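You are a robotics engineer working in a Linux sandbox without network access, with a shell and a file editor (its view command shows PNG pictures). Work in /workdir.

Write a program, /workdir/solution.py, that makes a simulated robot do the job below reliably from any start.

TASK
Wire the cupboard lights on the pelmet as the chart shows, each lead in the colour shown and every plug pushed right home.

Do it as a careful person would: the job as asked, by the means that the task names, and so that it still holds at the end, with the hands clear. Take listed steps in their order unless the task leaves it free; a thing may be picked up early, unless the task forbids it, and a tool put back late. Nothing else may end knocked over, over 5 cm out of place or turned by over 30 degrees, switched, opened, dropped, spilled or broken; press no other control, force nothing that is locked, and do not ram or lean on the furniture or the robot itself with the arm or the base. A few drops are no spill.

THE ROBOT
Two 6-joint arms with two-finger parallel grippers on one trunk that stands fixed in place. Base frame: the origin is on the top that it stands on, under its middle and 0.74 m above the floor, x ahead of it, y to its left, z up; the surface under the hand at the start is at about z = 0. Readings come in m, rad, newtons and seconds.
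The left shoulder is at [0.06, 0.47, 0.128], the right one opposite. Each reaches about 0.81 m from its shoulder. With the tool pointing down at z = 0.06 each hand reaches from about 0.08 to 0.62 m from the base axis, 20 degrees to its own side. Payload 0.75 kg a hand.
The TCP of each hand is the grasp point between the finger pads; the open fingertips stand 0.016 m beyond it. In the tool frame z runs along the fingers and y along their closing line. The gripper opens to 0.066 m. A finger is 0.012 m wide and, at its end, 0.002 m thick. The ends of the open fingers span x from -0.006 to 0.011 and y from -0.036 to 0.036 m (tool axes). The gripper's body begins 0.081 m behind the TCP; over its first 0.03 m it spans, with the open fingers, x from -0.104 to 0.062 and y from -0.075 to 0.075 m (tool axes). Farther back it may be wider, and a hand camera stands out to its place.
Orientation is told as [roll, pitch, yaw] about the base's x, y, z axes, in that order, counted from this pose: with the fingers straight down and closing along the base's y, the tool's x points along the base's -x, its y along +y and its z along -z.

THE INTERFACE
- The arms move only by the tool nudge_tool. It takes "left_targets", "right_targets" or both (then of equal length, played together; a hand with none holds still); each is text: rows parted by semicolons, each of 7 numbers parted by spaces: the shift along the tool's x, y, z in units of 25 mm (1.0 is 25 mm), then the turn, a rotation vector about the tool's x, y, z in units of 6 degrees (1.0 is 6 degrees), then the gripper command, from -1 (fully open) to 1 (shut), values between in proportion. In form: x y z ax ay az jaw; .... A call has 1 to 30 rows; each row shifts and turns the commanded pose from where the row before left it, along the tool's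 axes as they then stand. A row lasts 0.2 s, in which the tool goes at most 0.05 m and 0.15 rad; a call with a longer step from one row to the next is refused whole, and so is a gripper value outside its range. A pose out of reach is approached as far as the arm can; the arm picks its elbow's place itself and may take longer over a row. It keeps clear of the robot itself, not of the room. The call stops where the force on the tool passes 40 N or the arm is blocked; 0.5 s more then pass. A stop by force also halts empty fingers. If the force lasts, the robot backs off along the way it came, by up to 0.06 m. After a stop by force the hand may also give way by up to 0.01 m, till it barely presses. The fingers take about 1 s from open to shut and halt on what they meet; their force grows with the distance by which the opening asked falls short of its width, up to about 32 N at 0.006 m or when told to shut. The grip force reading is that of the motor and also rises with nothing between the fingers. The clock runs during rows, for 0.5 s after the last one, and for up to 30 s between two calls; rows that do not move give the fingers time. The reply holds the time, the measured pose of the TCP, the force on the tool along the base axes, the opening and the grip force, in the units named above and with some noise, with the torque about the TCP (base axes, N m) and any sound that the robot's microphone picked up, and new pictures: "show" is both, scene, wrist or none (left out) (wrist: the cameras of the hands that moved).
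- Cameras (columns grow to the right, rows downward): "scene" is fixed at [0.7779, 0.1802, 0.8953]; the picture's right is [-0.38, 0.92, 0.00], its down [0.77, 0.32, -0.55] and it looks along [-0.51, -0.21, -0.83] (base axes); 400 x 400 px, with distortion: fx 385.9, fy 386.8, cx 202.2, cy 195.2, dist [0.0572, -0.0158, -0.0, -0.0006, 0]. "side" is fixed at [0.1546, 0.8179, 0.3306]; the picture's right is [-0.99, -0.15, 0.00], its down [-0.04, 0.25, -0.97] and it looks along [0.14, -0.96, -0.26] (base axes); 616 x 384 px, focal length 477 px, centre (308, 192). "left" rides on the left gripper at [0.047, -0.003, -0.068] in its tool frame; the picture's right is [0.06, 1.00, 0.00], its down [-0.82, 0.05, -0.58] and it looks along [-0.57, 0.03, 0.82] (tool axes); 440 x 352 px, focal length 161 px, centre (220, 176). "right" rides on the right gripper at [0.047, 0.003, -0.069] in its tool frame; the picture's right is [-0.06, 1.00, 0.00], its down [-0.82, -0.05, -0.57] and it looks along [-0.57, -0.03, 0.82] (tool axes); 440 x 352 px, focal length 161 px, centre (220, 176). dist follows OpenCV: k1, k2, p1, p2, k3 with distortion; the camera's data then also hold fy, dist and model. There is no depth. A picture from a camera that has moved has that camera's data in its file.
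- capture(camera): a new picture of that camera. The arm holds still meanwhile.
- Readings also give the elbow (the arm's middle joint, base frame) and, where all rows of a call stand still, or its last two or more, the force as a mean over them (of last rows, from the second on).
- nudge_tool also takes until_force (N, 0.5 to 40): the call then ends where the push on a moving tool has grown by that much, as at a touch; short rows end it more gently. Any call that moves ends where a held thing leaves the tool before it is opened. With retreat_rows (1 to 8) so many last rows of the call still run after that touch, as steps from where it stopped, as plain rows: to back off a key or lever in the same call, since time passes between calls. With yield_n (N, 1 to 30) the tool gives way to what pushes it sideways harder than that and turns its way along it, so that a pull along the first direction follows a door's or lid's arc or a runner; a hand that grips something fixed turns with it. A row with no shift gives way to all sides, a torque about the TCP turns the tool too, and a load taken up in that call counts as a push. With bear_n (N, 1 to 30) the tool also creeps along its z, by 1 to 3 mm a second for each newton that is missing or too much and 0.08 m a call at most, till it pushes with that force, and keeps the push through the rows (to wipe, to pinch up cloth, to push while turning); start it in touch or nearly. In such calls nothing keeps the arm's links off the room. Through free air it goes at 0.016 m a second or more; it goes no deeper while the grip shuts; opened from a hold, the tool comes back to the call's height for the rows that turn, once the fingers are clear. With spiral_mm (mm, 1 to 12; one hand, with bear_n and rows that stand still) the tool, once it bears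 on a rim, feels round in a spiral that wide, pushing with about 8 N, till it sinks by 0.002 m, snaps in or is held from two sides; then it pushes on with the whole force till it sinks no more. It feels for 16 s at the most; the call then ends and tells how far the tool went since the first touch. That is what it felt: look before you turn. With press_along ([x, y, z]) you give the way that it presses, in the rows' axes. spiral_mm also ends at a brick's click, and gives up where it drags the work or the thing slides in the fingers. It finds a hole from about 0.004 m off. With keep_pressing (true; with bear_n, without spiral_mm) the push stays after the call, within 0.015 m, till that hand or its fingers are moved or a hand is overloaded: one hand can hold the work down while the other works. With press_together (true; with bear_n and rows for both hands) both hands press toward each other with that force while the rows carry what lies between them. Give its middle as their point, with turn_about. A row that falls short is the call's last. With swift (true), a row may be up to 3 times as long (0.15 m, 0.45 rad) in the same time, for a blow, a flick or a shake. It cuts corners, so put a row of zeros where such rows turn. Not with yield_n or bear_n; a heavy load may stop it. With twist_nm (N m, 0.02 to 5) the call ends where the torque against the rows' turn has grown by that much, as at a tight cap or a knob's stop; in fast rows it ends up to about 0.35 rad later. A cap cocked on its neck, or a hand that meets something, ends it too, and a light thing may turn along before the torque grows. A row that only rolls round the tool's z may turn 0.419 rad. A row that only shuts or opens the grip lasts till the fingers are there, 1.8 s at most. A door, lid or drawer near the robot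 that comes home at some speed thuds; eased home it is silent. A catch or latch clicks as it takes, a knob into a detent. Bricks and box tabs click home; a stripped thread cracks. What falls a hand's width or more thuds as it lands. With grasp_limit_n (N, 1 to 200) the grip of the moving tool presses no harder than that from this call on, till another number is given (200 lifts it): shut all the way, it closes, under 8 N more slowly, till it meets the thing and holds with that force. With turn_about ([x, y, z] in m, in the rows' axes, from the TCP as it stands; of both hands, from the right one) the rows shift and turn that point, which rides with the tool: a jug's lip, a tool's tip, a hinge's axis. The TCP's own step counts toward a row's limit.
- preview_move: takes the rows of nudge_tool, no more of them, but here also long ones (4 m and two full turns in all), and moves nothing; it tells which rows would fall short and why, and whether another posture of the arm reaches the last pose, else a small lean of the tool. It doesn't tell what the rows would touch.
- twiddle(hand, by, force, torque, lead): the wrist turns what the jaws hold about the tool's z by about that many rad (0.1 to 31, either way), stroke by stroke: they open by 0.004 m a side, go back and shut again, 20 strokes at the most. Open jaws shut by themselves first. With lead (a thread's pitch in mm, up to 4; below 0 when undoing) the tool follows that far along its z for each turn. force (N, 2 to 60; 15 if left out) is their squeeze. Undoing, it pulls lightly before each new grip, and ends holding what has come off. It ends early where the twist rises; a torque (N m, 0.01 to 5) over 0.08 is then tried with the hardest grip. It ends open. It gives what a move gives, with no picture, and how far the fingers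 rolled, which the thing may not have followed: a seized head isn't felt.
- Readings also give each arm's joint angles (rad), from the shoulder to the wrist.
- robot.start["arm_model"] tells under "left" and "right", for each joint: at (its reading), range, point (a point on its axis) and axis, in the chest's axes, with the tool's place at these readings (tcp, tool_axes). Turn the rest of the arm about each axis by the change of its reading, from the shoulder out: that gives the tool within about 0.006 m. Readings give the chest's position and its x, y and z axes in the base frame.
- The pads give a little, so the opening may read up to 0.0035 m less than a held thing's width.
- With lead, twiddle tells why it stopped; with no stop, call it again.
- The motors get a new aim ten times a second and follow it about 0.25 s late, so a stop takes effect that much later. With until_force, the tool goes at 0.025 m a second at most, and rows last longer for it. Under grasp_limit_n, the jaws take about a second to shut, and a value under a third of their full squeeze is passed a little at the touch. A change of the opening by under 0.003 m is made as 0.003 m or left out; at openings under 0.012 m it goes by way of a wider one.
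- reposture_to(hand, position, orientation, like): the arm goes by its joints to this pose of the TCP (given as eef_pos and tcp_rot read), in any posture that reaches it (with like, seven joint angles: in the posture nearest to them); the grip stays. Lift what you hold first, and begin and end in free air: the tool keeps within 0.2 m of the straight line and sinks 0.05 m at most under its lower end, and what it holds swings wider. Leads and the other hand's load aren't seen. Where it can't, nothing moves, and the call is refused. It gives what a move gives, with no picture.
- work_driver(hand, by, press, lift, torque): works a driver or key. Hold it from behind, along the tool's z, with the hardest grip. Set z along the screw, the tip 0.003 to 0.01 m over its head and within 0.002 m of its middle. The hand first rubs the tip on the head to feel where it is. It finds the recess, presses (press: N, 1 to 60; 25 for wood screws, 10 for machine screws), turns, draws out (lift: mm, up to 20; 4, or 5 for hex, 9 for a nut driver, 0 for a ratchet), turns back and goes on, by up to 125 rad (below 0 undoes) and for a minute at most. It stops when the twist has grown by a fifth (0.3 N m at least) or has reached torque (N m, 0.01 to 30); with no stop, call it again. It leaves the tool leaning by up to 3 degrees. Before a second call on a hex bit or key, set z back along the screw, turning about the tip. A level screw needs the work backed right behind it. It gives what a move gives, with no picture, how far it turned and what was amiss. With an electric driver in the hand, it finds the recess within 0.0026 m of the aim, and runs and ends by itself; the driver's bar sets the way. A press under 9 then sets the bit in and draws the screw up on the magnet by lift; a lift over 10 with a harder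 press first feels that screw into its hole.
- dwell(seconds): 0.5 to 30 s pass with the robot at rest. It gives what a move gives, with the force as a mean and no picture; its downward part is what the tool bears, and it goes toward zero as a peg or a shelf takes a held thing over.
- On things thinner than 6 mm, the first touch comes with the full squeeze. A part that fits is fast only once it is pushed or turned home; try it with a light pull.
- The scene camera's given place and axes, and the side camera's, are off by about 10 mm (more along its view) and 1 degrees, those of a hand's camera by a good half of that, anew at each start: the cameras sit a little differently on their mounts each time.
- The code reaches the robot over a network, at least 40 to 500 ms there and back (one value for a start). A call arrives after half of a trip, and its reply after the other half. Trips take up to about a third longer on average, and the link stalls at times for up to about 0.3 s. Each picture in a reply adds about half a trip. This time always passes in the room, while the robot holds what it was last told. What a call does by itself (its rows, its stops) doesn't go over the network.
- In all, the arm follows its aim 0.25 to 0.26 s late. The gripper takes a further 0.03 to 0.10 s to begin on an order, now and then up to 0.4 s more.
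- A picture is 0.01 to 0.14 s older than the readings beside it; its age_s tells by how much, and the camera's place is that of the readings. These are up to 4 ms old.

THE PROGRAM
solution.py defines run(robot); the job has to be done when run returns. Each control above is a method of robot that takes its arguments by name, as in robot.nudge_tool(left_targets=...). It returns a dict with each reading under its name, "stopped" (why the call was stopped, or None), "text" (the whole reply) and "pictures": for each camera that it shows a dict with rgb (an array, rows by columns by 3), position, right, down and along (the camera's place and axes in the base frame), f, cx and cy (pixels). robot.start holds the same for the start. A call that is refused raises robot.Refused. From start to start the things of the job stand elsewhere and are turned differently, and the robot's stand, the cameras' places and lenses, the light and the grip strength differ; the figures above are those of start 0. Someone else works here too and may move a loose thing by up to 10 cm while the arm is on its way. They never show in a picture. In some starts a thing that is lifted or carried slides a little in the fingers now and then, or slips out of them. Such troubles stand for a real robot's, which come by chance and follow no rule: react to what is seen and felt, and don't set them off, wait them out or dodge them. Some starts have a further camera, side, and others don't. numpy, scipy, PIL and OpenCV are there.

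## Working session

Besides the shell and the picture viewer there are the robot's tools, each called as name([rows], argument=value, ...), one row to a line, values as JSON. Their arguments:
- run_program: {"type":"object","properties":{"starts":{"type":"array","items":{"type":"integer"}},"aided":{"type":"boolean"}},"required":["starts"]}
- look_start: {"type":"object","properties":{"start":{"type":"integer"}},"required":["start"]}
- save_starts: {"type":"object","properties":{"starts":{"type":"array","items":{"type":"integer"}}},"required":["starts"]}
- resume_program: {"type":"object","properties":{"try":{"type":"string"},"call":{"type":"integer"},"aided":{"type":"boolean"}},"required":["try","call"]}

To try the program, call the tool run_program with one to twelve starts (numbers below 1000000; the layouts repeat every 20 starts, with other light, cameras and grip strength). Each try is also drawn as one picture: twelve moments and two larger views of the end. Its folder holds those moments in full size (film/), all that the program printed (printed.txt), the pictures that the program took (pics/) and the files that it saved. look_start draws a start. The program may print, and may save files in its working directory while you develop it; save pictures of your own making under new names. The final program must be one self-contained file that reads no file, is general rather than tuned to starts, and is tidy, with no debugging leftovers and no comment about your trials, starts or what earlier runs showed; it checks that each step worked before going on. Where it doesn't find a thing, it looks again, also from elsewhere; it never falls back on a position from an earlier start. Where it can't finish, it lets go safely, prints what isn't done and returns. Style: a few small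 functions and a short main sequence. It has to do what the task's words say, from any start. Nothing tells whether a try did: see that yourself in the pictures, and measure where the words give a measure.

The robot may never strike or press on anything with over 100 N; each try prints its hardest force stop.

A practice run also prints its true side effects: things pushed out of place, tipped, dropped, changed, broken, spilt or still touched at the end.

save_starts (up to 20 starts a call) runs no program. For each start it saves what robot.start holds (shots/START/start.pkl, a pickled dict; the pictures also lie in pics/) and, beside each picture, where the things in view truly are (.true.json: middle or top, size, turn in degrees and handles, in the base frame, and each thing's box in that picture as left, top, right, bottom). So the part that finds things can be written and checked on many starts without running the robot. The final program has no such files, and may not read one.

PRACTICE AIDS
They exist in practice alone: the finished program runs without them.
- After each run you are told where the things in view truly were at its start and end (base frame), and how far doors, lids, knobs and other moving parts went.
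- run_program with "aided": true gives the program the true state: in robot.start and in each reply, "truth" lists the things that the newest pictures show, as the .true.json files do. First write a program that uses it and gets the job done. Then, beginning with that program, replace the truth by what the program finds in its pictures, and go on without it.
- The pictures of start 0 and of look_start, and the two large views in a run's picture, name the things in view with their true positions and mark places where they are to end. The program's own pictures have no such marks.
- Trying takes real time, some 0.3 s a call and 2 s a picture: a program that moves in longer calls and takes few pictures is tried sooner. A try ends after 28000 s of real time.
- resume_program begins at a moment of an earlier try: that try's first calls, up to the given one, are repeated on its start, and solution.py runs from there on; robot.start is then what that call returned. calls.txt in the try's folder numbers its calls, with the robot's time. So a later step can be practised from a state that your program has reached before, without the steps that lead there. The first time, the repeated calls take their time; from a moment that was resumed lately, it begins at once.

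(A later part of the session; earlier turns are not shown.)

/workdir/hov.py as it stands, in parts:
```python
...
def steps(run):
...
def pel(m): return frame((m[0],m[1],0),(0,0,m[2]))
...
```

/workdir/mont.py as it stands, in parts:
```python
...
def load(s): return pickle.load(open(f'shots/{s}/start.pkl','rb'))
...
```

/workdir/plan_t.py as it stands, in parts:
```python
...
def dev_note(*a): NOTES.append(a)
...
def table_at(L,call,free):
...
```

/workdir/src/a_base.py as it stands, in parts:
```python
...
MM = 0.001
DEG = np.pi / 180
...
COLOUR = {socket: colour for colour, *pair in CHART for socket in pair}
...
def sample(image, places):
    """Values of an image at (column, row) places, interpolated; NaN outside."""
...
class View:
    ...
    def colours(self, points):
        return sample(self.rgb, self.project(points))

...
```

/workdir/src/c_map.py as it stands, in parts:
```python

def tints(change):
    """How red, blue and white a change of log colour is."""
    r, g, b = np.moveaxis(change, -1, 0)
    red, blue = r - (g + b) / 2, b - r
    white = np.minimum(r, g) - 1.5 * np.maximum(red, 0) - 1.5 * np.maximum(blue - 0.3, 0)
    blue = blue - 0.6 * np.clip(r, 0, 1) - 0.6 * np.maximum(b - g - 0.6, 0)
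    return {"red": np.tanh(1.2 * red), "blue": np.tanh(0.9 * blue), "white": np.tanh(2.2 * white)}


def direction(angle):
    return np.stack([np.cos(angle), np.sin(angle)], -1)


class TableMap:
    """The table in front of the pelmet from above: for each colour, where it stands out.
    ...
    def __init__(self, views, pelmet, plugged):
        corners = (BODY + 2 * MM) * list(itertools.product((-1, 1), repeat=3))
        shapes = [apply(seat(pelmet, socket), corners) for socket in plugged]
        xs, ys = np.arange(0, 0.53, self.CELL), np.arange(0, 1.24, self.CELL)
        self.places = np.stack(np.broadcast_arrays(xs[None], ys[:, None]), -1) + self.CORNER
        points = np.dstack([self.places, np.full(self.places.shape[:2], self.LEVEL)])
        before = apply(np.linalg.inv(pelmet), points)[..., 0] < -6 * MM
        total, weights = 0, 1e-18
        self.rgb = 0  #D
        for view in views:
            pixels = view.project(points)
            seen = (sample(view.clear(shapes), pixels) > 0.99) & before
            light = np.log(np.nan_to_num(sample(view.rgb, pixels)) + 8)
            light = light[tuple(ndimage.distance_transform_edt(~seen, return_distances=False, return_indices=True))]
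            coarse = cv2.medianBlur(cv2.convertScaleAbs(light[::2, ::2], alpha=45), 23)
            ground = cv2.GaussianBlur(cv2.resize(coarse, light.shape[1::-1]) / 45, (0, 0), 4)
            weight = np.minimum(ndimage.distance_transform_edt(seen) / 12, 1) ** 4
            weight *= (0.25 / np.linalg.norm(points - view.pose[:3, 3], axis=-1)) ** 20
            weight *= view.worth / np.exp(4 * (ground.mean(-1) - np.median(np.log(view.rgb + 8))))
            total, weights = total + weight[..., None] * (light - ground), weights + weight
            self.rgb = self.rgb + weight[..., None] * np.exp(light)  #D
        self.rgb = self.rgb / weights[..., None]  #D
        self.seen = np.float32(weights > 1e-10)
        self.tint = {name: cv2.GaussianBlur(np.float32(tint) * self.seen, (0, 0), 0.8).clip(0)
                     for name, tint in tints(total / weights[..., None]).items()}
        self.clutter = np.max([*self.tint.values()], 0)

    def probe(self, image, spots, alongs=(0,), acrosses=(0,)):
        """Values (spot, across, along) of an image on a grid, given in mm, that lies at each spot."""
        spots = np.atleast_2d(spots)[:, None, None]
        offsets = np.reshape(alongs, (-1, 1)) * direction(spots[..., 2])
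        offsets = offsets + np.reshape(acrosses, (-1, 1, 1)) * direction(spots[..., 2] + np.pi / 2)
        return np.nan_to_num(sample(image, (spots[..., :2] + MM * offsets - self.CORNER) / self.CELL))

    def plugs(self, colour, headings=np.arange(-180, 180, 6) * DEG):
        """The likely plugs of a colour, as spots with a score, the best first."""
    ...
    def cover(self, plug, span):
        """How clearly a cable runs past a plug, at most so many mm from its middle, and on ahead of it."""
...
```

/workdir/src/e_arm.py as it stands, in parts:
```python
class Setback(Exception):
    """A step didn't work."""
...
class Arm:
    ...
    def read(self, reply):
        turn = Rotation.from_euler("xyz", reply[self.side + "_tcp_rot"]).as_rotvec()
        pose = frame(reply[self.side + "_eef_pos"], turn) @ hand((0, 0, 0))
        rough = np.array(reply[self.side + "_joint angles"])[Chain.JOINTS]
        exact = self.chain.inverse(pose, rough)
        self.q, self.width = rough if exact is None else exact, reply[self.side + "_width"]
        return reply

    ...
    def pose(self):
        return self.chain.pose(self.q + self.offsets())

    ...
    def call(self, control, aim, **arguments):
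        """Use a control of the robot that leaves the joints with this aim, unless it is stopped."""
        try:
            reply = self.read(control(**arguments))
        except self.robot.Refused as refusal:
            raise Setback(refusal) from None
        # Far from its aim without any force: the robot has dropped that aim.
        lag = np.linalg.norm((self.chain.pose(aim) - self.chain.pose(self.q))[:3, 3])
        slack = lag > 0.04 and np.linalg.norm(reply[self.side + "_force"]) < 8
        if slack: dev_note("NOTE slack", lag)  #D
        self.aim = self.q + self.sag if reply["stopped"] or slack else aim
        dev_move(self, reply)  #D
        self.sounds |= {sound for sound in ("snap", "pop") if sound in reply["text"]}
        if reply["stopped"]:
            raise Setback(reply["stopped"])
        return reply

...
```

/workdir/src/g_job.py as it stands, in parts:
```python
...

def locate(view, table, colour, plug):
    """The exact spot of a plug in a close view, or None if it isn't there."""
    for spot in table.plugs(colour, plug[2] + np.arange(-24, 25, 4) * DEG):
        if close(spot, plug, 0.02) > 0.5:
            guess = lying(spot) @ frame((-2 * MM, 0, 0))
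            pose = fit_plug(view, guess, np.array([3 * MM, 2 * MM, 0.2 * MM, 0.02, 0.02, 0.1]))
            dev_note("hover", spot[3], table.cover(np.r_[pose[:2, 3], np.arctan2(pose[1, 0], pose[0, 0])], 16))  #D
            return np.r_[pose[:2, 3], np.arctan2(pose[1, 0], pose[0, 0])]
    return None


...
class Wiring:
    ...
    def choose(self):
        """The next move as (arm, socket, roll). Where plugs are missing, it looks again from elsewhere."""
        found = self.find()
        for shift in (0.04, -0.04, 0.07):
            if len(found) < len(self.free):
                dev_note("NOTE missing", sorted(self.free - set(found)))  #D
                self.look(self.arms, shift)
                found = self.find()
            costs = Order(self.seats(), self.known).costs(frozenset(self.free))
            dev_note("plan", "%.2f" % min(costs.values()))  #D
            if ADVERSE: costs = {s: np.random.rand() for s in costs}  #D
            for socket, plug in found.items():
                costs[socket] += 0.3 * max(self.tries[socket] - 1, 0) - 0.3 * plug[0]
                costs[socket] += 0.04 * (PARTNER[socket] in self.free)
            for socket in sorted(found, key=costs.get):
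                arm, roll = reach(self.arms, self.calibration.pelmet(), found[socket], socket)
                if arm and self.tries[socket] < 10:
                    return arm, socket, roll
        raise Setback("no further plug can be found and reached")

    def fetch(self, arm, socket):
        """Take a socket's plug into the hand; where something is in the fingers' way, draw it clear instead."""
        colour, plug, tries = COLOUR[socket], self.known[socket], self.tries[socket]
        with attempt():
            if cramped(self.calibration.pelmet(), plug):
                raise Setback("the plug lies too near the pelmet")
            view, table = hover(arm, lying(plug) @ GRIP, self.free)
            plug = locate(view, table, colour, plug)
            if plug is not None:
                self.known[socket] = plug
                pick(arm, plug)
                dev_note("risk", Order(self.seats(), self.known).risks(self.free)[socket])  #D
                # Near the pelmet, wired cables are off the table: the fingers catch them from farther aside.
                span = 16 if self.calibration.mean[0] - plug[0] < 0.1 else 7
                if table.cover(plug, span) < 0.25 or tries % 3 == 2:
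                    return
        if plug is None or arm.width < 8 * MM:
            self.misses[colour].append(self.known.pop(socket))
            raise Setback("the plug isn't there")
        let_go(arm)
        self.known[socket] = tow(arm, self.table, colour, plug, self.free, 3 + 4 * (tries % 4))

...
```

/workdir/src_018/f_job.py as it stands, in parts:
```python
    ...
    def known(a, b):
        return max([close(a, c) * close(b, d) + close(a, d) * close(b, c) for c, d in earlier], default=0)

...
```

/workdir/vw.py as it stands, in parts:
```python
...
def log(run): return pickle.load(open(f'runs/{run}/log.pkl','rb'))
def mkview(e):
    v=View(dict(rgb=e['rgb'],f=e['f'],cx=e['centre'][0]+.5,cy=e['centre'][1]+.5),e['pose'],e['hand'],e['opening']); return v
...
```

View /workdir/v/b.png

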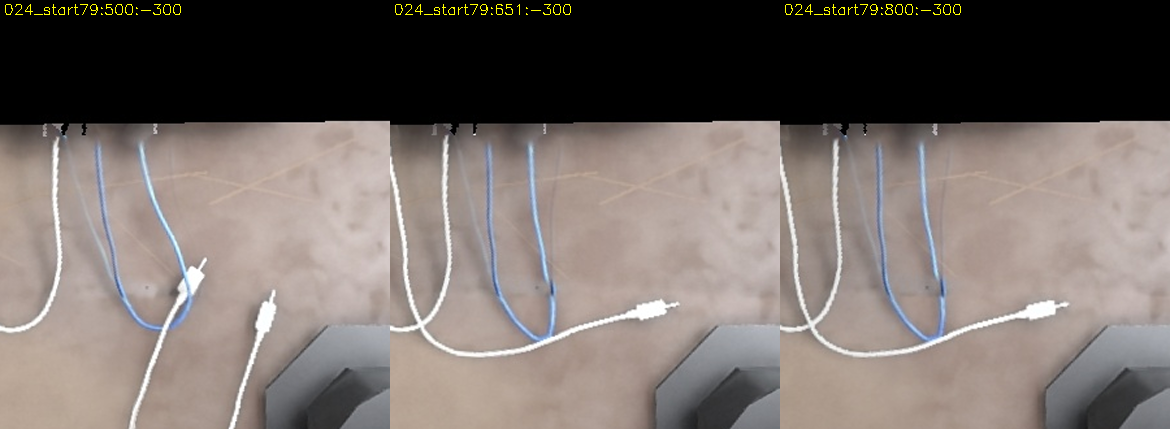

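View /workdir/v/a.png

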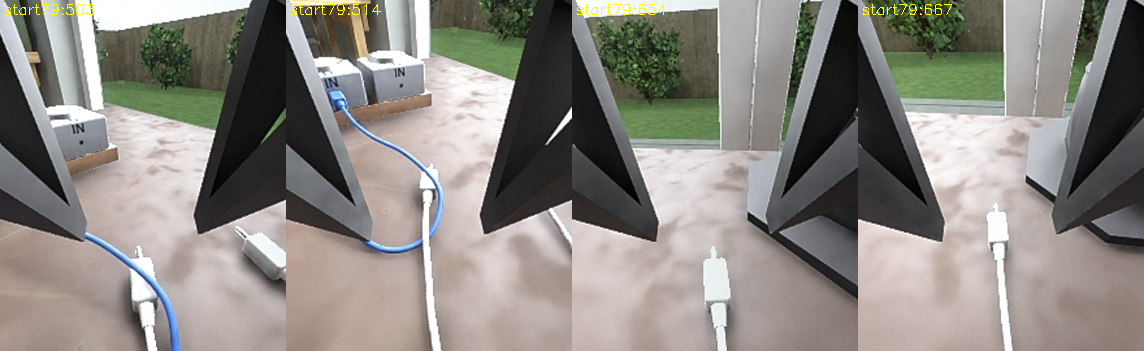

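```bash
cd /workdir && cat tr.py; python - <<'E'
from vw import *
np.set_printoptions(suppress=True,precision=3,linewidth=200)
L=log('024_start79')
for e in L:
    if e['kind']=='move' and (650<=e['call']<=662 or 788<=e['call']<=800):
        print(e['call'],e['q'].round(3),((e['aim']-e['q'])*1000).round(0),(e['sag']*1000).round(0),np.round(e['force'],1),(e['pose'][:3,3]*1000).round(0))
E
grep -n ">>" runs/024_start79/notes.txt | awk -F: '{print $2 $3 $4}' | awk '$1>=640' | cut -c1-250 | head; python - <<'E'
import pickle
s=pickle.load(open('/workdir/shots/0/start.pkl','rb'))
print(s['arm_model']['right']['range'])
E
```

```text
from vw import *
run=sys.argv[1]; L=log(run)
for rng in sys.argv[2:]:
    a,b=map(int,rng.split('-'))
    for e in L:
        if a<=e['call']<=b:
            if e['kind']=='move': print(e['call'],e['side'][0],(e['pose'][:3,3]*1e3).round(1),'F',np.array(e['force']).round(0),'dq',((e['aim']-e['q'])*1e3).round(0),'sag',(e['sag']*1e3).round(0)[:3],'w%.1f'%(e['width']*1e3))
            if e['kind']=='fit': print('   fit',((e['pose']@(hand((-2.5*MM,0,15.5*MM),pitch=20*DEG)))[:3,3]*1e3).round(1))
    print()
650 [ 0.723 -0.672  2.234 -0.177  1.373  0.743] [ 5. -9. -1. -6. -1.  4.] [ 2. -7. -8. -0.  4.  3.] [4.1 1.5 3.8] [ 238. -360.  211.]
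651 [ 0.741 -0.665  2.235 -0.199  1.356  0.765] [ 0.  5. -2. -4. -3. -2.] [ 2. -7. -8. -0.  4.  3.] [ 0.2 -0.2  3.5] [ 242. -357.  211.]
652 [ 1.005 -0.406  2.456 -0.215  1.372  2.444] [ 0.  2. -1. -1. -1.  7.] [ 2. -7. -8. -0.  4.  3.] [0.  0.4 3. ] [ 180. -362.  100.]
653 [ 1.005 -0.319  2.532 -0.235  1.214  2.487] [ 6.  6. -0. -6. -5.  7.] [ 2. -5. -9. -3.  4.  3.] [0.3 1.3 2.9] [ 181. -363.   63.]
654 [ 1.005 -0.318  2.533 -0.235  1.213  2.487] [ 6.  6. -1. -6. -4.  6.] [ 3. -2. -8. -2.  2.  3.] [0.9 0.2 2.8] [ 181. -363.   63.]
655 [ 1.015 -0.282  2.555 -0.244  1.159  2.504] [  5.  49.  23. -15. -75.  14.] [ 3. -2. -8. -2.  2.  3.] [0.9 1.1 2.7] [ 180. -363.   51.]
656 [ 1.011 -0.094  2.481 -0.247  1.15   2.502] [ 10.  45.   8. -12. -65.  16.] [ 3.  1. -5. -5. -1.  6.] [-1.6 -4.1  1.3] [ 189. -351.   32.]
657 [ 1.017 -0.28   2.561 -0.249  1.154  2.502] [  5.  38.  22. -13. -73.  19.] [ 5.  2. -2. -5. -1.  6.] [ 1.9  5.  -1.2] [ 180. -364.   49.]
658 [ 1.024 -0.102  2.495 -0.25   1.145  2.512] [  4.  50.   3. -12. -64.   9.] [ 4.  2.  1. -7. -4.  9.] [-0.8 -3.3  1.5] [ 185. -353.   31.]
659 [ 1.008 -0.274  2.563 -0.249  1.151  2.506] [  5.  33.  26. -14. -74.  16.] [ 2.  2.  4. -7. -4.  9.] [ 2.2  3.5 -0.8] [ 180. -366.   48.]
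660 [ 1.023 -0.1    2.5   -0.252  1.141  2.514] [  4.  46.   6. -10. -64.   7.] [ 5.  2.  7. -7. -7.  9.] [-2.4 -3.7  0.5] [ 185. -354.   29.]
661 [ 1.023 -0.127  2.498 -0.25   1.194  2.51 ] [  4.  30.   8.  -9. -59.  12.] [ 3.  2.  7. -7. -7.  9.] [-0.2 -0.3 -4.7] [ 182. -360.   38.]
662 [ 1.023 -0.127  2.498 -0.25   1.195  2.511] [  3.  30.   9.  -9. -60.  12.] [ 3.  2.  7. -7. -7.  9.] [ 0.2  0.9 -5.1] [ 182. -360.   38.]
788 [ 0.722 -0.665  2.199 -0.174  1.393  0.729] [ 16.  -9.  43. -15. -45.  15.] [ 11.  -5.   7.  -8. -14.   4.] [3.5 1.8 2.1] [ 240. -358.  221.]
789 [ 0.744 -0.662  2.233 -0.203  1.359  0.77 ] [-2.  2. -1.  0. -6. -7.] [ 11.  -5.   7.  -8. -14.   4.] [-0.2 -0.6  2.8] [ 242. -358.  211.]
790 [ 1.015 -0.399  2.46  -0.222  1.347  2.447] [ 2. -1.  1. -1. -1.  9.] [ 11.  -5.   7.  -8. -14.   4.] [0.7 0.6 2.9] [ 182. -359.   97.]
791 [ 1.017 -0.314  2.536 -0.237  1.19   2.492] [-4.  4. -0. -5. -3.  7.] [  8.  -5.   4.  -7. -11.   4.] [ 0.3 -0.3  2.4] [ 181. -359.   61.]
792 [ 1.017 -0.315  2.536 -0.237  1.19   2.492] [-4.  4. -1. -5. -3.  7.] [ 5. -2.  1. -4. -8.  2.] [-0.7  0.1  3.9] [ 181. -359.   61.]
793 [ 1.017 -0.243  2.569 -0.254  1.089  2.514] [ -3.   8.  11.  -6. -19.   5.] [ 5. -2.  1. -4. -8.  2.] [-0.7  1.1  2.9] [ 182. -358.   39.]
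794 [ 1.019 -0.155  2.562 -0.256  1.086  2.519] [ -5.  12.  -3.  -4. -16.  -0.] [ 3.  1.  4. -3. -8.  1.] [-2.7 -3.6 -0.2] [ 180. -362.   26.]
795 [ 1.018 -0.119  2.552 -0.256  1.084  2.519] [ -4.  12.  -5.  -4. -14.  -0.] [ 2.  2.  1. -3. -8.  1.] [-2.2 -2.5  1.8] [ 180. -362.   22.]
796 [ 1.016 -0.116  2.551 -0.255  1.083  2.516] [ -1.   9.  -4.  -5. -14.   3.] [ 2.  2. -1. -3. -8.  1.] [-3.2 -3.5  1. ] [ 181. -362.   21.]
797 [ 1.014 -0.337  2.42  -0.223  1.434  2.413] [  1.  -2.  -4.   0. -10.   2.] [ 2.  2. -1. -3. -8.  1.] [ 0.7  0.4 -4.5] [ 180. -364.  101.]
798 [ 0.578 -0.308  2.383 -0.243  0.808  0.723] [ -7.   4.  -6.  -0. -15.  -8.] [  2.   2.  -1.  -3. -11.   4.] [-4.  -2.5  0.1] [ 318. -340.   98.]
799 [ 0.568 -0.19   2.469 -0.316  0.603  0.814] [  0.   9.   9. -17. -20.  15.] [-0. -0. -2. -3. -8.  1.] [0.1 0.6 3.2] [ 321. -341.   50.]
800 [ 0.569 -0.19   2.47  -0.317  0.602  0.815] [  0.   9.   8. -16. -19.  14.] [ 3.  2.  1. -6. -9.  4.] [0.7 0.5 3.4] [ 321. -341.   50.]
811    >> None ['heard snap']
[[-3.05433, 3.05433], [-1.81514, 1.22173], [0.0, 0.0], [0.03491, 3.10669], [-3.05433, 3.05433], [-1.8326, 2.19911], [-3.05433, 3.05433]]
```

```bash
cd /workdir && cat > slk.py <<'E'
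from vw import *
import glob
np.set_printoptions(suppress=True,precision=3,linewidth=200)
A=[]
for d in sorted(glob.glob('runs/02[24]_*')):
    r=d[5:]; L=log(r)
    for e in L:
        if e['kind']=='move':
            dq=(e['aim']-e['q']-e['sag'])*1000; F=np.linalg.norm(e['force'])
            A.append(np.r_[dq,F])
            if F<10 and abs(dq[1:5]).max()>35 and r!='024_start79': print(r,e['call'],dq.round(0),round(F,1),(e['pose'][:3,3]*1e3).round(0))
A=np.array(A); B=A[A[:,6]<8]
print(np.percentile(abs(B[:,:6]),[50,90,99,99.5],axis=0))
E
python slk.py | tail -50
```

```text
022_start44 539 [-16.  -4.   6.  45.  -0. -47.] 6.2 [359. 299. 121.]
022_start44 540 [-13.  -6.   5.  43.   3. -46.] 6.0 [359. 299. 121.]
022_start57 152 [ -1.   5. -36.  -1.  21.  -8.] 4.9 [409.  11.  88.]
024_start60 5 [-13.  -3.   8.  35.   5. -40.] 6.0 [350. 298. 123.]
024_start60 6 [-11.  -5.   6.  39.   4. -45.] 5.7 [350. 299. 123.]
024_start60 366 [ -0. -23.  35.  -3. -31.   7.] 6.3 [375.  71.  35.]
[[ 2.364  6.982  6.145  3.069  3.457  3.272]
 [ 5.705 13.186 11.358  7.847  8.377  9.093]
 [12.6   23.479 18.9   15.016 30.86  18.315]
 [32.804 31.486 22.221 18.204 47.357 21.777]]
```

```bash
cd /workdir && cat fin.py; python fin.py 024_start73 024_start79 024_start68 024_start78 024_start61 024_start62 024_start63 024_start65 024_start67 024_start72 024_start75; cat vw.py
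```

```text
from plan_t import *
ims=[]
for run in sys.argv[1:]:
    L=log(run); E=[e for e in L if e['kind']=='view' and e['side']=='right' and e['hand'][2,3]>0.18][-4:]
    v=mkview(E[3] if 0 else E[0]); P=pel(E[0]['mean'])
    ys=np.arange(0.0,-0.42,-0.00105); xs=np.arange(0.03,-0.22,-0.00105)
    pts=apply(P,np.stack(np.broadcast_arrays(xs[:,None],ys[None],0.025),-1))
    a,b=[np.nan_to_num(mkview(e).colours(pts)) for e in (E[0],E[3])]
    w=(pts[...,1]>-0.24)[...,None]; im=np.where(w,a,b).clip(0,255).astype(np.uint8).copy()
    cv2.putText(im,run,(3,230),0,0.5,(255,255,0),1); ims.append(im)
save(grid(ims,3),'a')
from mont import *
import glob
exec(''.join(open(f).read() for f in sorted(glob.glob('src/[a-d]_*.py'))))
np.set_printoptions(suppress=True,precision=2,linewidth=220)
def log(run): return pickle.load(open(f'runs/{run}/log.pkl','rb'))
def mkview(e):
    v=View(dict(rgb=e['rgb'],f=e['f'],cx=e['centre'][0]+.5,cy=e['centre'][1]+.5),e['pose'],e['hand'],e['opening']); return v
def draw(im,v,pose,k,col,o):
    for ed in plug_edges(pose,v.pose[:3,3]):
        u=(v.project(apply(pose,ed))+.5-o)*k-.5
        cv2.line(im,*[tuple((x*16).astype(int)) for x in u],col,1,cv2.LINE_AA,4)
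def crop(L,call,k=4,w=50,h=55,lines=True):
    e=[e for e in L if e['kind']=='view' and e['call']==call][0]; v=mkview(e)
    F=[f for f in L if f['kind']=='fit' and f['call']==call]
    c=v.project(F[0]['pose'][:3,3]) if F else v.project(apply(e['hand'],(0,0,0.015)))
    o=np.clip(c.astype(int)-[w,h],0,[440-2*w,352-2*h]); im=up(e['rgb'][o[1]:o[1]+2*h,o[0]:o[0]+2*w],k)
    if lines:
        for f in F: draw(im,v,f['pose'],k,(0,255,0),o)
        m=e['mean']; P=frame((m[0],m[1],0),(0,0,m[2]))
        for u in v.project(apply(P,np.c_[np.zeros(14),SOCKET_Y,np.full(14,SOCKET_Z)])):
            u=(u+.5-o)*k-.5
            if abs(u).max()<2000: cv2.drawMarker(im,tuple(u.round().astype(int)),(255,255,0),cv2.MARKER_CROSS,7)
    im=flip(im); cv2.putText(im,str(call),(3,14),0,0.5,(255,255,0),1); return im
if __name__=='__main__':
    L=log(sys.argv[1]); C=list(map(int,sys.argv[2:]))
    save(grid([crop(L,c,3) for c in C],4),'a')
```

View /workdir/v/a.png

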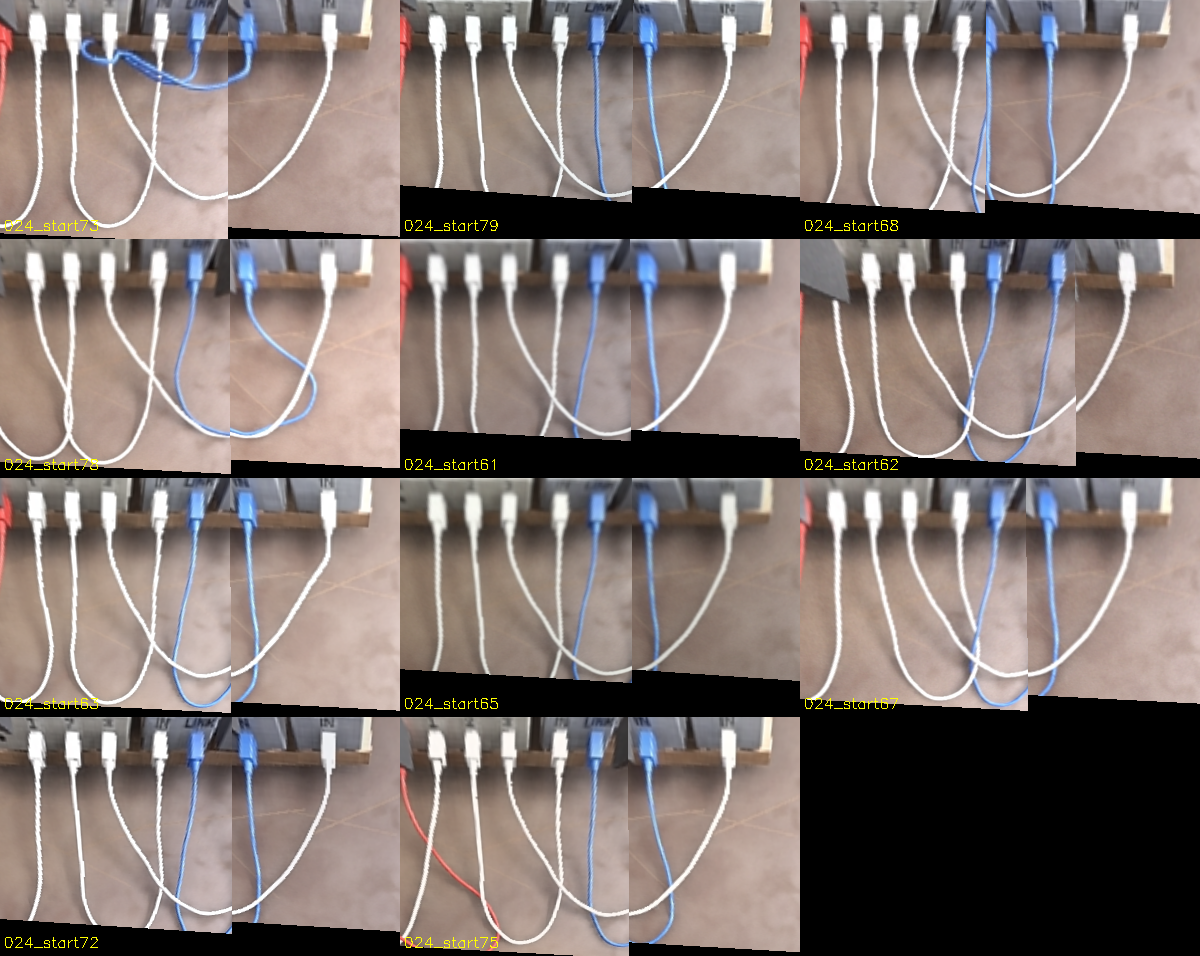

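```bash
cd /workdir && cat plan_t.py; cat src/d_fit.py; python - <<'E'
from plan_t import *
L=log('024_start60'); e=[e for e in L if e['kind']=='view' and e['call']==237][0]; v=mkview(e)
p=np.array([0.390,-0.402,-0.838])
for al in (-30,-9,0,9,30):
    print(al,[v.colours(np.array([[*(p[:2]+al*MM*direction(p[2])+ac*MM*direction(p[2]+np.pi/2)),0.005]]))[0].round().astype(int).tolist() for ac in (-25,-14,-4,0,4,14,25)])
T=TableMap([v],pel(e['mean']),{8,9,10,11,12})
print(T.probe(T.tint['white'],p,[-30,-9,0,9,30],[-25,-14,-4,0,4,14,25]).round(2)[0].T, T.plugs('white',p[2]+np.arange(-24,25,4)*DEG))
E
```

```text
from hov import *
NOTES=[]
def dev_note(*a): NOTES.append(a)
exec(open('src/f_plan.py').read())
def seats_of(m): return np.array([np.r_[seat(pel(m),s)[:2,3],m[2],1] for s in range(14)])
def table_at(L,call,free):
    V={}
    for side in ('left','right'):
        E=[e for e in L if e['kind']=='view' and e['side']==side and e['call']<=call and e['hand'][2,3]>0.18][-4:]
        V[side]=E
    last=max(e['call'] for E in V.values() for e in E); views=[]
    for E in V.values():
        for e in E:
            v=mkview(e); v.worth=1 if (E[-1]['call']==last or call<45) else 1e-4; views.append(v)
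    m=[e for e in L if e['kind']=='view' and e['call']==last][0]['mean']
    return TableMap(views,pel(m),set(range(14))-free),m
def px(p): return (int((0.62-p[1])/1.25e-3),int((0.53-p[0])/1.25e-3))
def pic(T,known,free,seats,order=None):
    im=np.ascontiguousarray(T.rgb.clip(0,255).astype(np.uint8).transpose(1,0,2)[::-1,::-1])
    for s,p in known.items():
        if s in free: cv2.putText(im,str(s)+('' if order is None else '/%d'%order.index(s)),(px(p)[0]-8,px(p)[1]-20),0,0.45,(255,255,0),1)
    return im
if __name__=='__main__':
  ims=[]
  for run in sys.argv[1:]:
    L=log(run); free=set(range(14)); T,m=table_at(L,42,free); seats=seats_of(m); known={}
    for c in PIN: known.update(identify(T,c,seats,free,known))
    k0=dict(known); order=[]; costs=[]
    while free&set(known):
        par=lambda s:next(sum(p)-s for _,*p in CHART if s in p)
        C={s:nuisance(s,seats,free,known)-known[s][0]-0.1*(par(s) not in free) for s in free&set(known)}
        s=min(C,key=C.get); costs.append(nuisance(s,seats,free,known)); order.append(s); free.remove(s); known[s]=seats[s]
    print(run,order,np.array(costs))
    ims.append(pic(T,k0,set(range(14)),seats,order)[40:300,90:-90])
  save(grid(ims,1),'a')


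def plug_edges(pose, eye):
    """End points (n, 2, 3), in the plug's frame, of its edges that are seen from the eye."""
    eye = apply(np.linalg.inv(pose), eye)
    edges = []
    for along, a, b in ((0, 1, 2), (1, 0, 2), (2, 0, 1)):
        for sa, sb in ((1, 1), (1, -1), (-1, 1), (-1, -1)):
            if sa * eye[a] > BODY[a] or sb * eye[b] > BODY[b]:
                ends = np.zeros((2, 3))
                ends[:, along], ends[:, a], ends[:, b] = (-0.85, 0.85), sa, sb
                edges.append(ends * (BODY - 0.3 * MM))
    aside = np.cross([1, 0, 0], eye)
    aside /= np.linalg.norm(aside)
    for side in (aside, -aside):
        edges.append([[-14 * MM, 0, 0] + 4 * MM * side, [-TAIL, 0, 0] + 3 * MM * side])
    return np.array(edges)


def fit_plug(view, pose, spread):
    """A plug's pose, shifted and turned within the six spreads till its edges lie on the picture's."""
    light = cv2.GaussianBlur(np.sqrt(view.rgb), (0, 0), 0.7)
    gradient = [cv2.Sobel(light, cv2.CV_32F, *order, scale=1 / 8) for order in ((1, 0), (0, 1))]
    edges = plug_edges(pose, view.pose[:3, 3])
    points = edges[:, :1] + np.linspace(0, 1, 8)[:, None] * (edges[:, 1:] - edges[:, :1])
    random, mean, scatter = np.random.default_rng(0), np.zeros(6), np.diag(np.square(spread))
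    for count in (4000, 1500, 800, 500, 500, 500):
        pixels, jacobian = slope(lambda x: view.project(apply(pose @ frame(x[:3], x[3:]), points)).ravel(), mean)
        tries = random.multivariate_normal(mean, scatter, count)
        places = (pixels + (tries - mean) @ jacobian.T).reshape(count, len(edges), 8, 2)
        run = places[:, :, -1] - places[:, :, 0]
        across = [np.nan_to_num(sample(part, places)).mean(2) for part in gradient]
        strength = np.linalg.norm(across[0] * run[..., 1:] - across[1] * run[..., :1], axis=-1)
        length = np.linalg.norm(run, axis=-1)
        strength = np.sqrt(strength * length).sum(1) / length.sum(1)
        merit = np.log(strength + 1e-6) - 0.012 * np.sum(np.square(tries / spread), 1)
        best = np.argsort(-merit)[:40]
        mean, scatter = tries[best].mean(0), 1.5 * np.cov(tries[best].T)
    dev_fit(view, pose @ frame(mean[:3], mean[3:]), pose, strength[best[0]], spread)  #D
    return pose @ frame(mean[:3], mean[3:])
-30 [[239, 196, 183], [235, 192, 180], [207, 171, 162], [255, 255, 249], [170, 138, 130], [227, 185, 173], [216, 174, 162]]
-9 [[255, 230, 221], [243, 202, 194], [255, 254, 245], [255, 255, 247], [255, 253, 244], [230, 189, 179], [230, 187, 176]]
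0 [[255, 224, 214], [254, 217, 211], [254, 254, 246], [253, 253, 245], [254, 253, 246], [241, 199, 192], [232, 189, 179]]
9 [[255, 226, 217], [249, 208, 196], [255, 255, 248], [255, 254, 246], [255, 254, 244], [238, 194, 183], [229, 187, 177]]
30 [[255, 223, 214], [255, 219, 209], [251, 210, 198], [249, 204, 193], [249, 206, 195], [227, 182, 171], [212, 170, 159]]
[[0.   0.   0.   0.17 0.   0.12 0.07]
 [0.   0.   0.06 0.1  0.06 0.02 0.1 ]
 [0.   0.   0.05 0.07 0.08 0.07 0.11]
 [0.   0.   0.03 0.05 0.05 0.   0.05]
 [0.   0.   0.   0.   0.   0.   0.  ]] []
```

```bash
cd /workdir && nproc && cp -r src src_024 && python - <<'E'
import re
p='src/c_map.py'; s=open(p).read()
s=s.replace("""            light = np.log(np.nan_to_num(sample(view.rgb, pixels)) + 8)
""","""            colours = np.nan_to_num(sample(view.rgb, pixels))
            # What is burnt out in all channels is brighter than it reads.
            light = np.log(colours + 8) + BURN * np.clip((colours.min(-1, keepdims=True) - 220) / 25, 0, 1)
""")
s=s.replace("def tints(change):","BURN = 0.3\ndef tints(change):")
open(p,'w').write(s)
E
cat > burn_t.py <<'E'
import os; os.environ['OMP_NUM_THREADS']='1'; os.environ['OPENBLAS_NUM_THREADS']='1'
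import plan_t, vw
from plan_t import *
from multiprocessing import Pool
cv2.setNumThreads(1)
def work(run):
    L=log(run); out=[]
    for s in steps(run):
        if s['colour']!='white': continue
        if 'call' not in s: continue
        e=[e for e in L if e['kind']=='view' and e['call']==s['call']][0]; row=[run,s['call']]
        for b in (0,0.3):
            vw.BURN=b
            T=TableMap([mkview(e)],pel(e['mean']),set(range(14))-s['free'])
            P=[p for p in T.plugs('white',s['plug'][2]+np.arange(-24,25,4)*DEG) if np.linalg.norm(p[:2]-s['plug'][:2])<0.02]
            T2,m=table_at(L,s['call']-2,s['free']); Q=T2.plugs('white'); n=len([k for k in s['free'] if COLOUR[k]=='white'])
            sc=[q[3] for q in Q if np.linalg.norm(q[:2]-s['plug'][:2])<0.02]+[0]
            Q=[q for q in Q if abs(q[1])<0.48]
            row+=[P[0][3] if P else 0, T.cover(P[0],7) if P else 0, sc[0], Q[n][3] if len(Q)>n else 0]
        out.append(row)
    return out
if __name__=='__main__':
    runs=[d[5:] for d in sorted(glob.glob('runs/02[24]_*'))]
    with Pool(6) as p: R=sum(p.map(work,runs),[])
    A=np.array([r[2:] for r in R]); print(len(A)); print(np.percentile(A,[0,5,25,50,75,95,100],axis=0))
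    for r in R:
        if min(r[2],r[6])<0.45 or abs(r[3]-r[7])>0.08 or r[8]-r[9]<0.15: print(r[0],r[1],np.array(r[2:]))
E
time python burn_t.py
```

```text
2
139
[[0.3  0.01 0.32 0.   0.55 0.01 0.7  0.  ]
 [0.6  0.01 0.75 0.21 1.01 0.01 0.89 0.23]
 [0.9  0.02 0.89 0.33 1.11 0.02 1.07 0.36]
 [1.03 0.03 0.99 0.42 1.15 0.03 1.14 0.45]
 [1.07 0.04 1.04 0.53 1.18 0.04 1.18 0.55]
 [1.11 0.09 1.1  0.64 1.21 0.09 1.22 0.68]
 [1.15 0.43 1.15 0.77 1.23 0.47 1.24 0.85]]
024_start78 294 [0.3  0.02 0.65 0.65 0.99 0.03 1.12 0.75]
real	5m48.753s
user	11m6.933s
sys	0m6.719s
```

```bash
cd /workdir && python - <<'E'
p='src/c_map.py'; s=open(p).read()
s=s.replace("BURN = 0.3\n","").replace("BURN * np","0.3 * np")
open(p,'w').write(s)

p='src/e_arm.py'; s=open(p).read()
old=s[s.index("        # Far from its aim"):s.index("        self.aim = self.q + self.sag if")]
new='''        # Far from its aim without any force: the robot has dropped that aim, as it does to keep clear of itself.
        lag = np.linalg.norm((self.chain.pose(aim) - self.chain.pose(self.q))[:3, 3])
        behind = lag > 0.04 or abs(aim - self.sag - self.q)[[1, 2, 4]].max() > 0.05
        slack = behind and np.linalg.norm(reply[self.side + "_force"]) < 8
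        if slack: dev_note("NOTE slack", lag)  #D
'''
s=s.replace(old,new); open(p,'w').write(s)

p='src/g_job.py'; s=open(p).read()
s=s.replace('''def locate(view, table, colour, plug):
    """The exact spot of a plug in a close view, or None if it isn't there."""
    for spot in table.plugs(colour, plug[2] + np.arange(-24, 25, 4) * DEG):
''','''def locate(view, table, colour, plug, sure):
    """The exact spot of a plug in a close view, or None if it doesn't show there and isn't sure to be there."""
    for spot in table.plugs(colour, plug[2] + np.arange(-24, 25, 4) * DEG) + [plug] * sure:
''')
s=s.replace("plug = locate(view, table, colour, plug)","plug = locate(view, table, colour, plug, bool(tries and plug[3] > 0.6))")
s=s.replace('''                    return arm, socket, roll
        raise Setback("no further plug can be found and reached")
''','''                    return arm, socket, roll
            while found:
                self.doubt(found.popitem()[0])
        raise Setback("no further plug can be found and reached")

    def doubt(self, socket):
        """Give up the spot where a socket's plug was thought to be."""
        self.misses[COLOUR[socket]].append(self.known.pop(socket))
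''')
s=s.replace("            self.misses[colour].append(self.known.pop(socket))\n","            self.doubt(socket)\n")
open(p,'w').write(s)
E
python - <<'E'
import os; os.chdir('/workdir')
from plan_t import *
L=log('024_start60')
for c in (237,252):
    e=[e for e in L if e['kind']=='view' and e['call']==c][0]; v=mkview(e)
    p=np.array([0.390,-0.402,-0.838]); T=TableMap([v],pel(e['mean']),{8,9,10,11,12}); P=T.plugs('white',p[2]+np.arange(-24,25,4)*DEG); print(P, T.cover(P[0],16))
E
python build.py && grep -n "def choose" -A 26 solution.py
```

```text
[array([ 0.39, -0.4 , -0.84,  0.93])] 0.0292653
[array([ 0.39, -0.4 , -0.84,  0.91])] 0.044754155
1148 lines
984:    def choose(self):
985-        """The next move as (arm, socket, roll). Where plugs are missing, it looks again from elsewhere."""
986-        found = self.find()
987-        for shift in (0.04, -0.04, 0.07):
988-            if len(found) < len(self.free):
989-                dev_note("NOTE missing", sorted(self.free - set(found)))  #D
990-                self.look(self.arms, shift)
991-                found = self.find()
992-            costs = Order(self.seats(), self.known).costs(frozenset(self.free))
993-            dev_note("plan", "%.2f" % min(costs.values()))  #D
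994-            if ADVERSE: costs = {s: np.random.rand() for s in costs}  #D
995-            for socket, plug in found.items():
996-                costs[socket] += 0.3 * max(self.tries[socket] - 1, 0) - 0.3 * plug[0]
997-                costs[socket] += 0.04 * (PARTNER[socket] in self.free)
998-            for socket in sorted(found, key=costs.get):
999-                arm, roll = reach(self.arms, self.calibration.pelmet(), found[socket], socket)
1000-                if arm and self.tries[socket] < 10:
1001-                    return arm, socket, roll
1002-            while found:
1003-                self.doubt(found.popitem()[0])
1004-        raise Setback("no further plug can be found and reached")
1005-
1006-    def doubt(self, socket):
1007-        """Give up the spot where a socket's plug was thought to be."""
1008-        self.misses[COLOUR[socket]].append(self.known.pop(socket))
1009-
1010-    def fetch(self, arm, socket):
```

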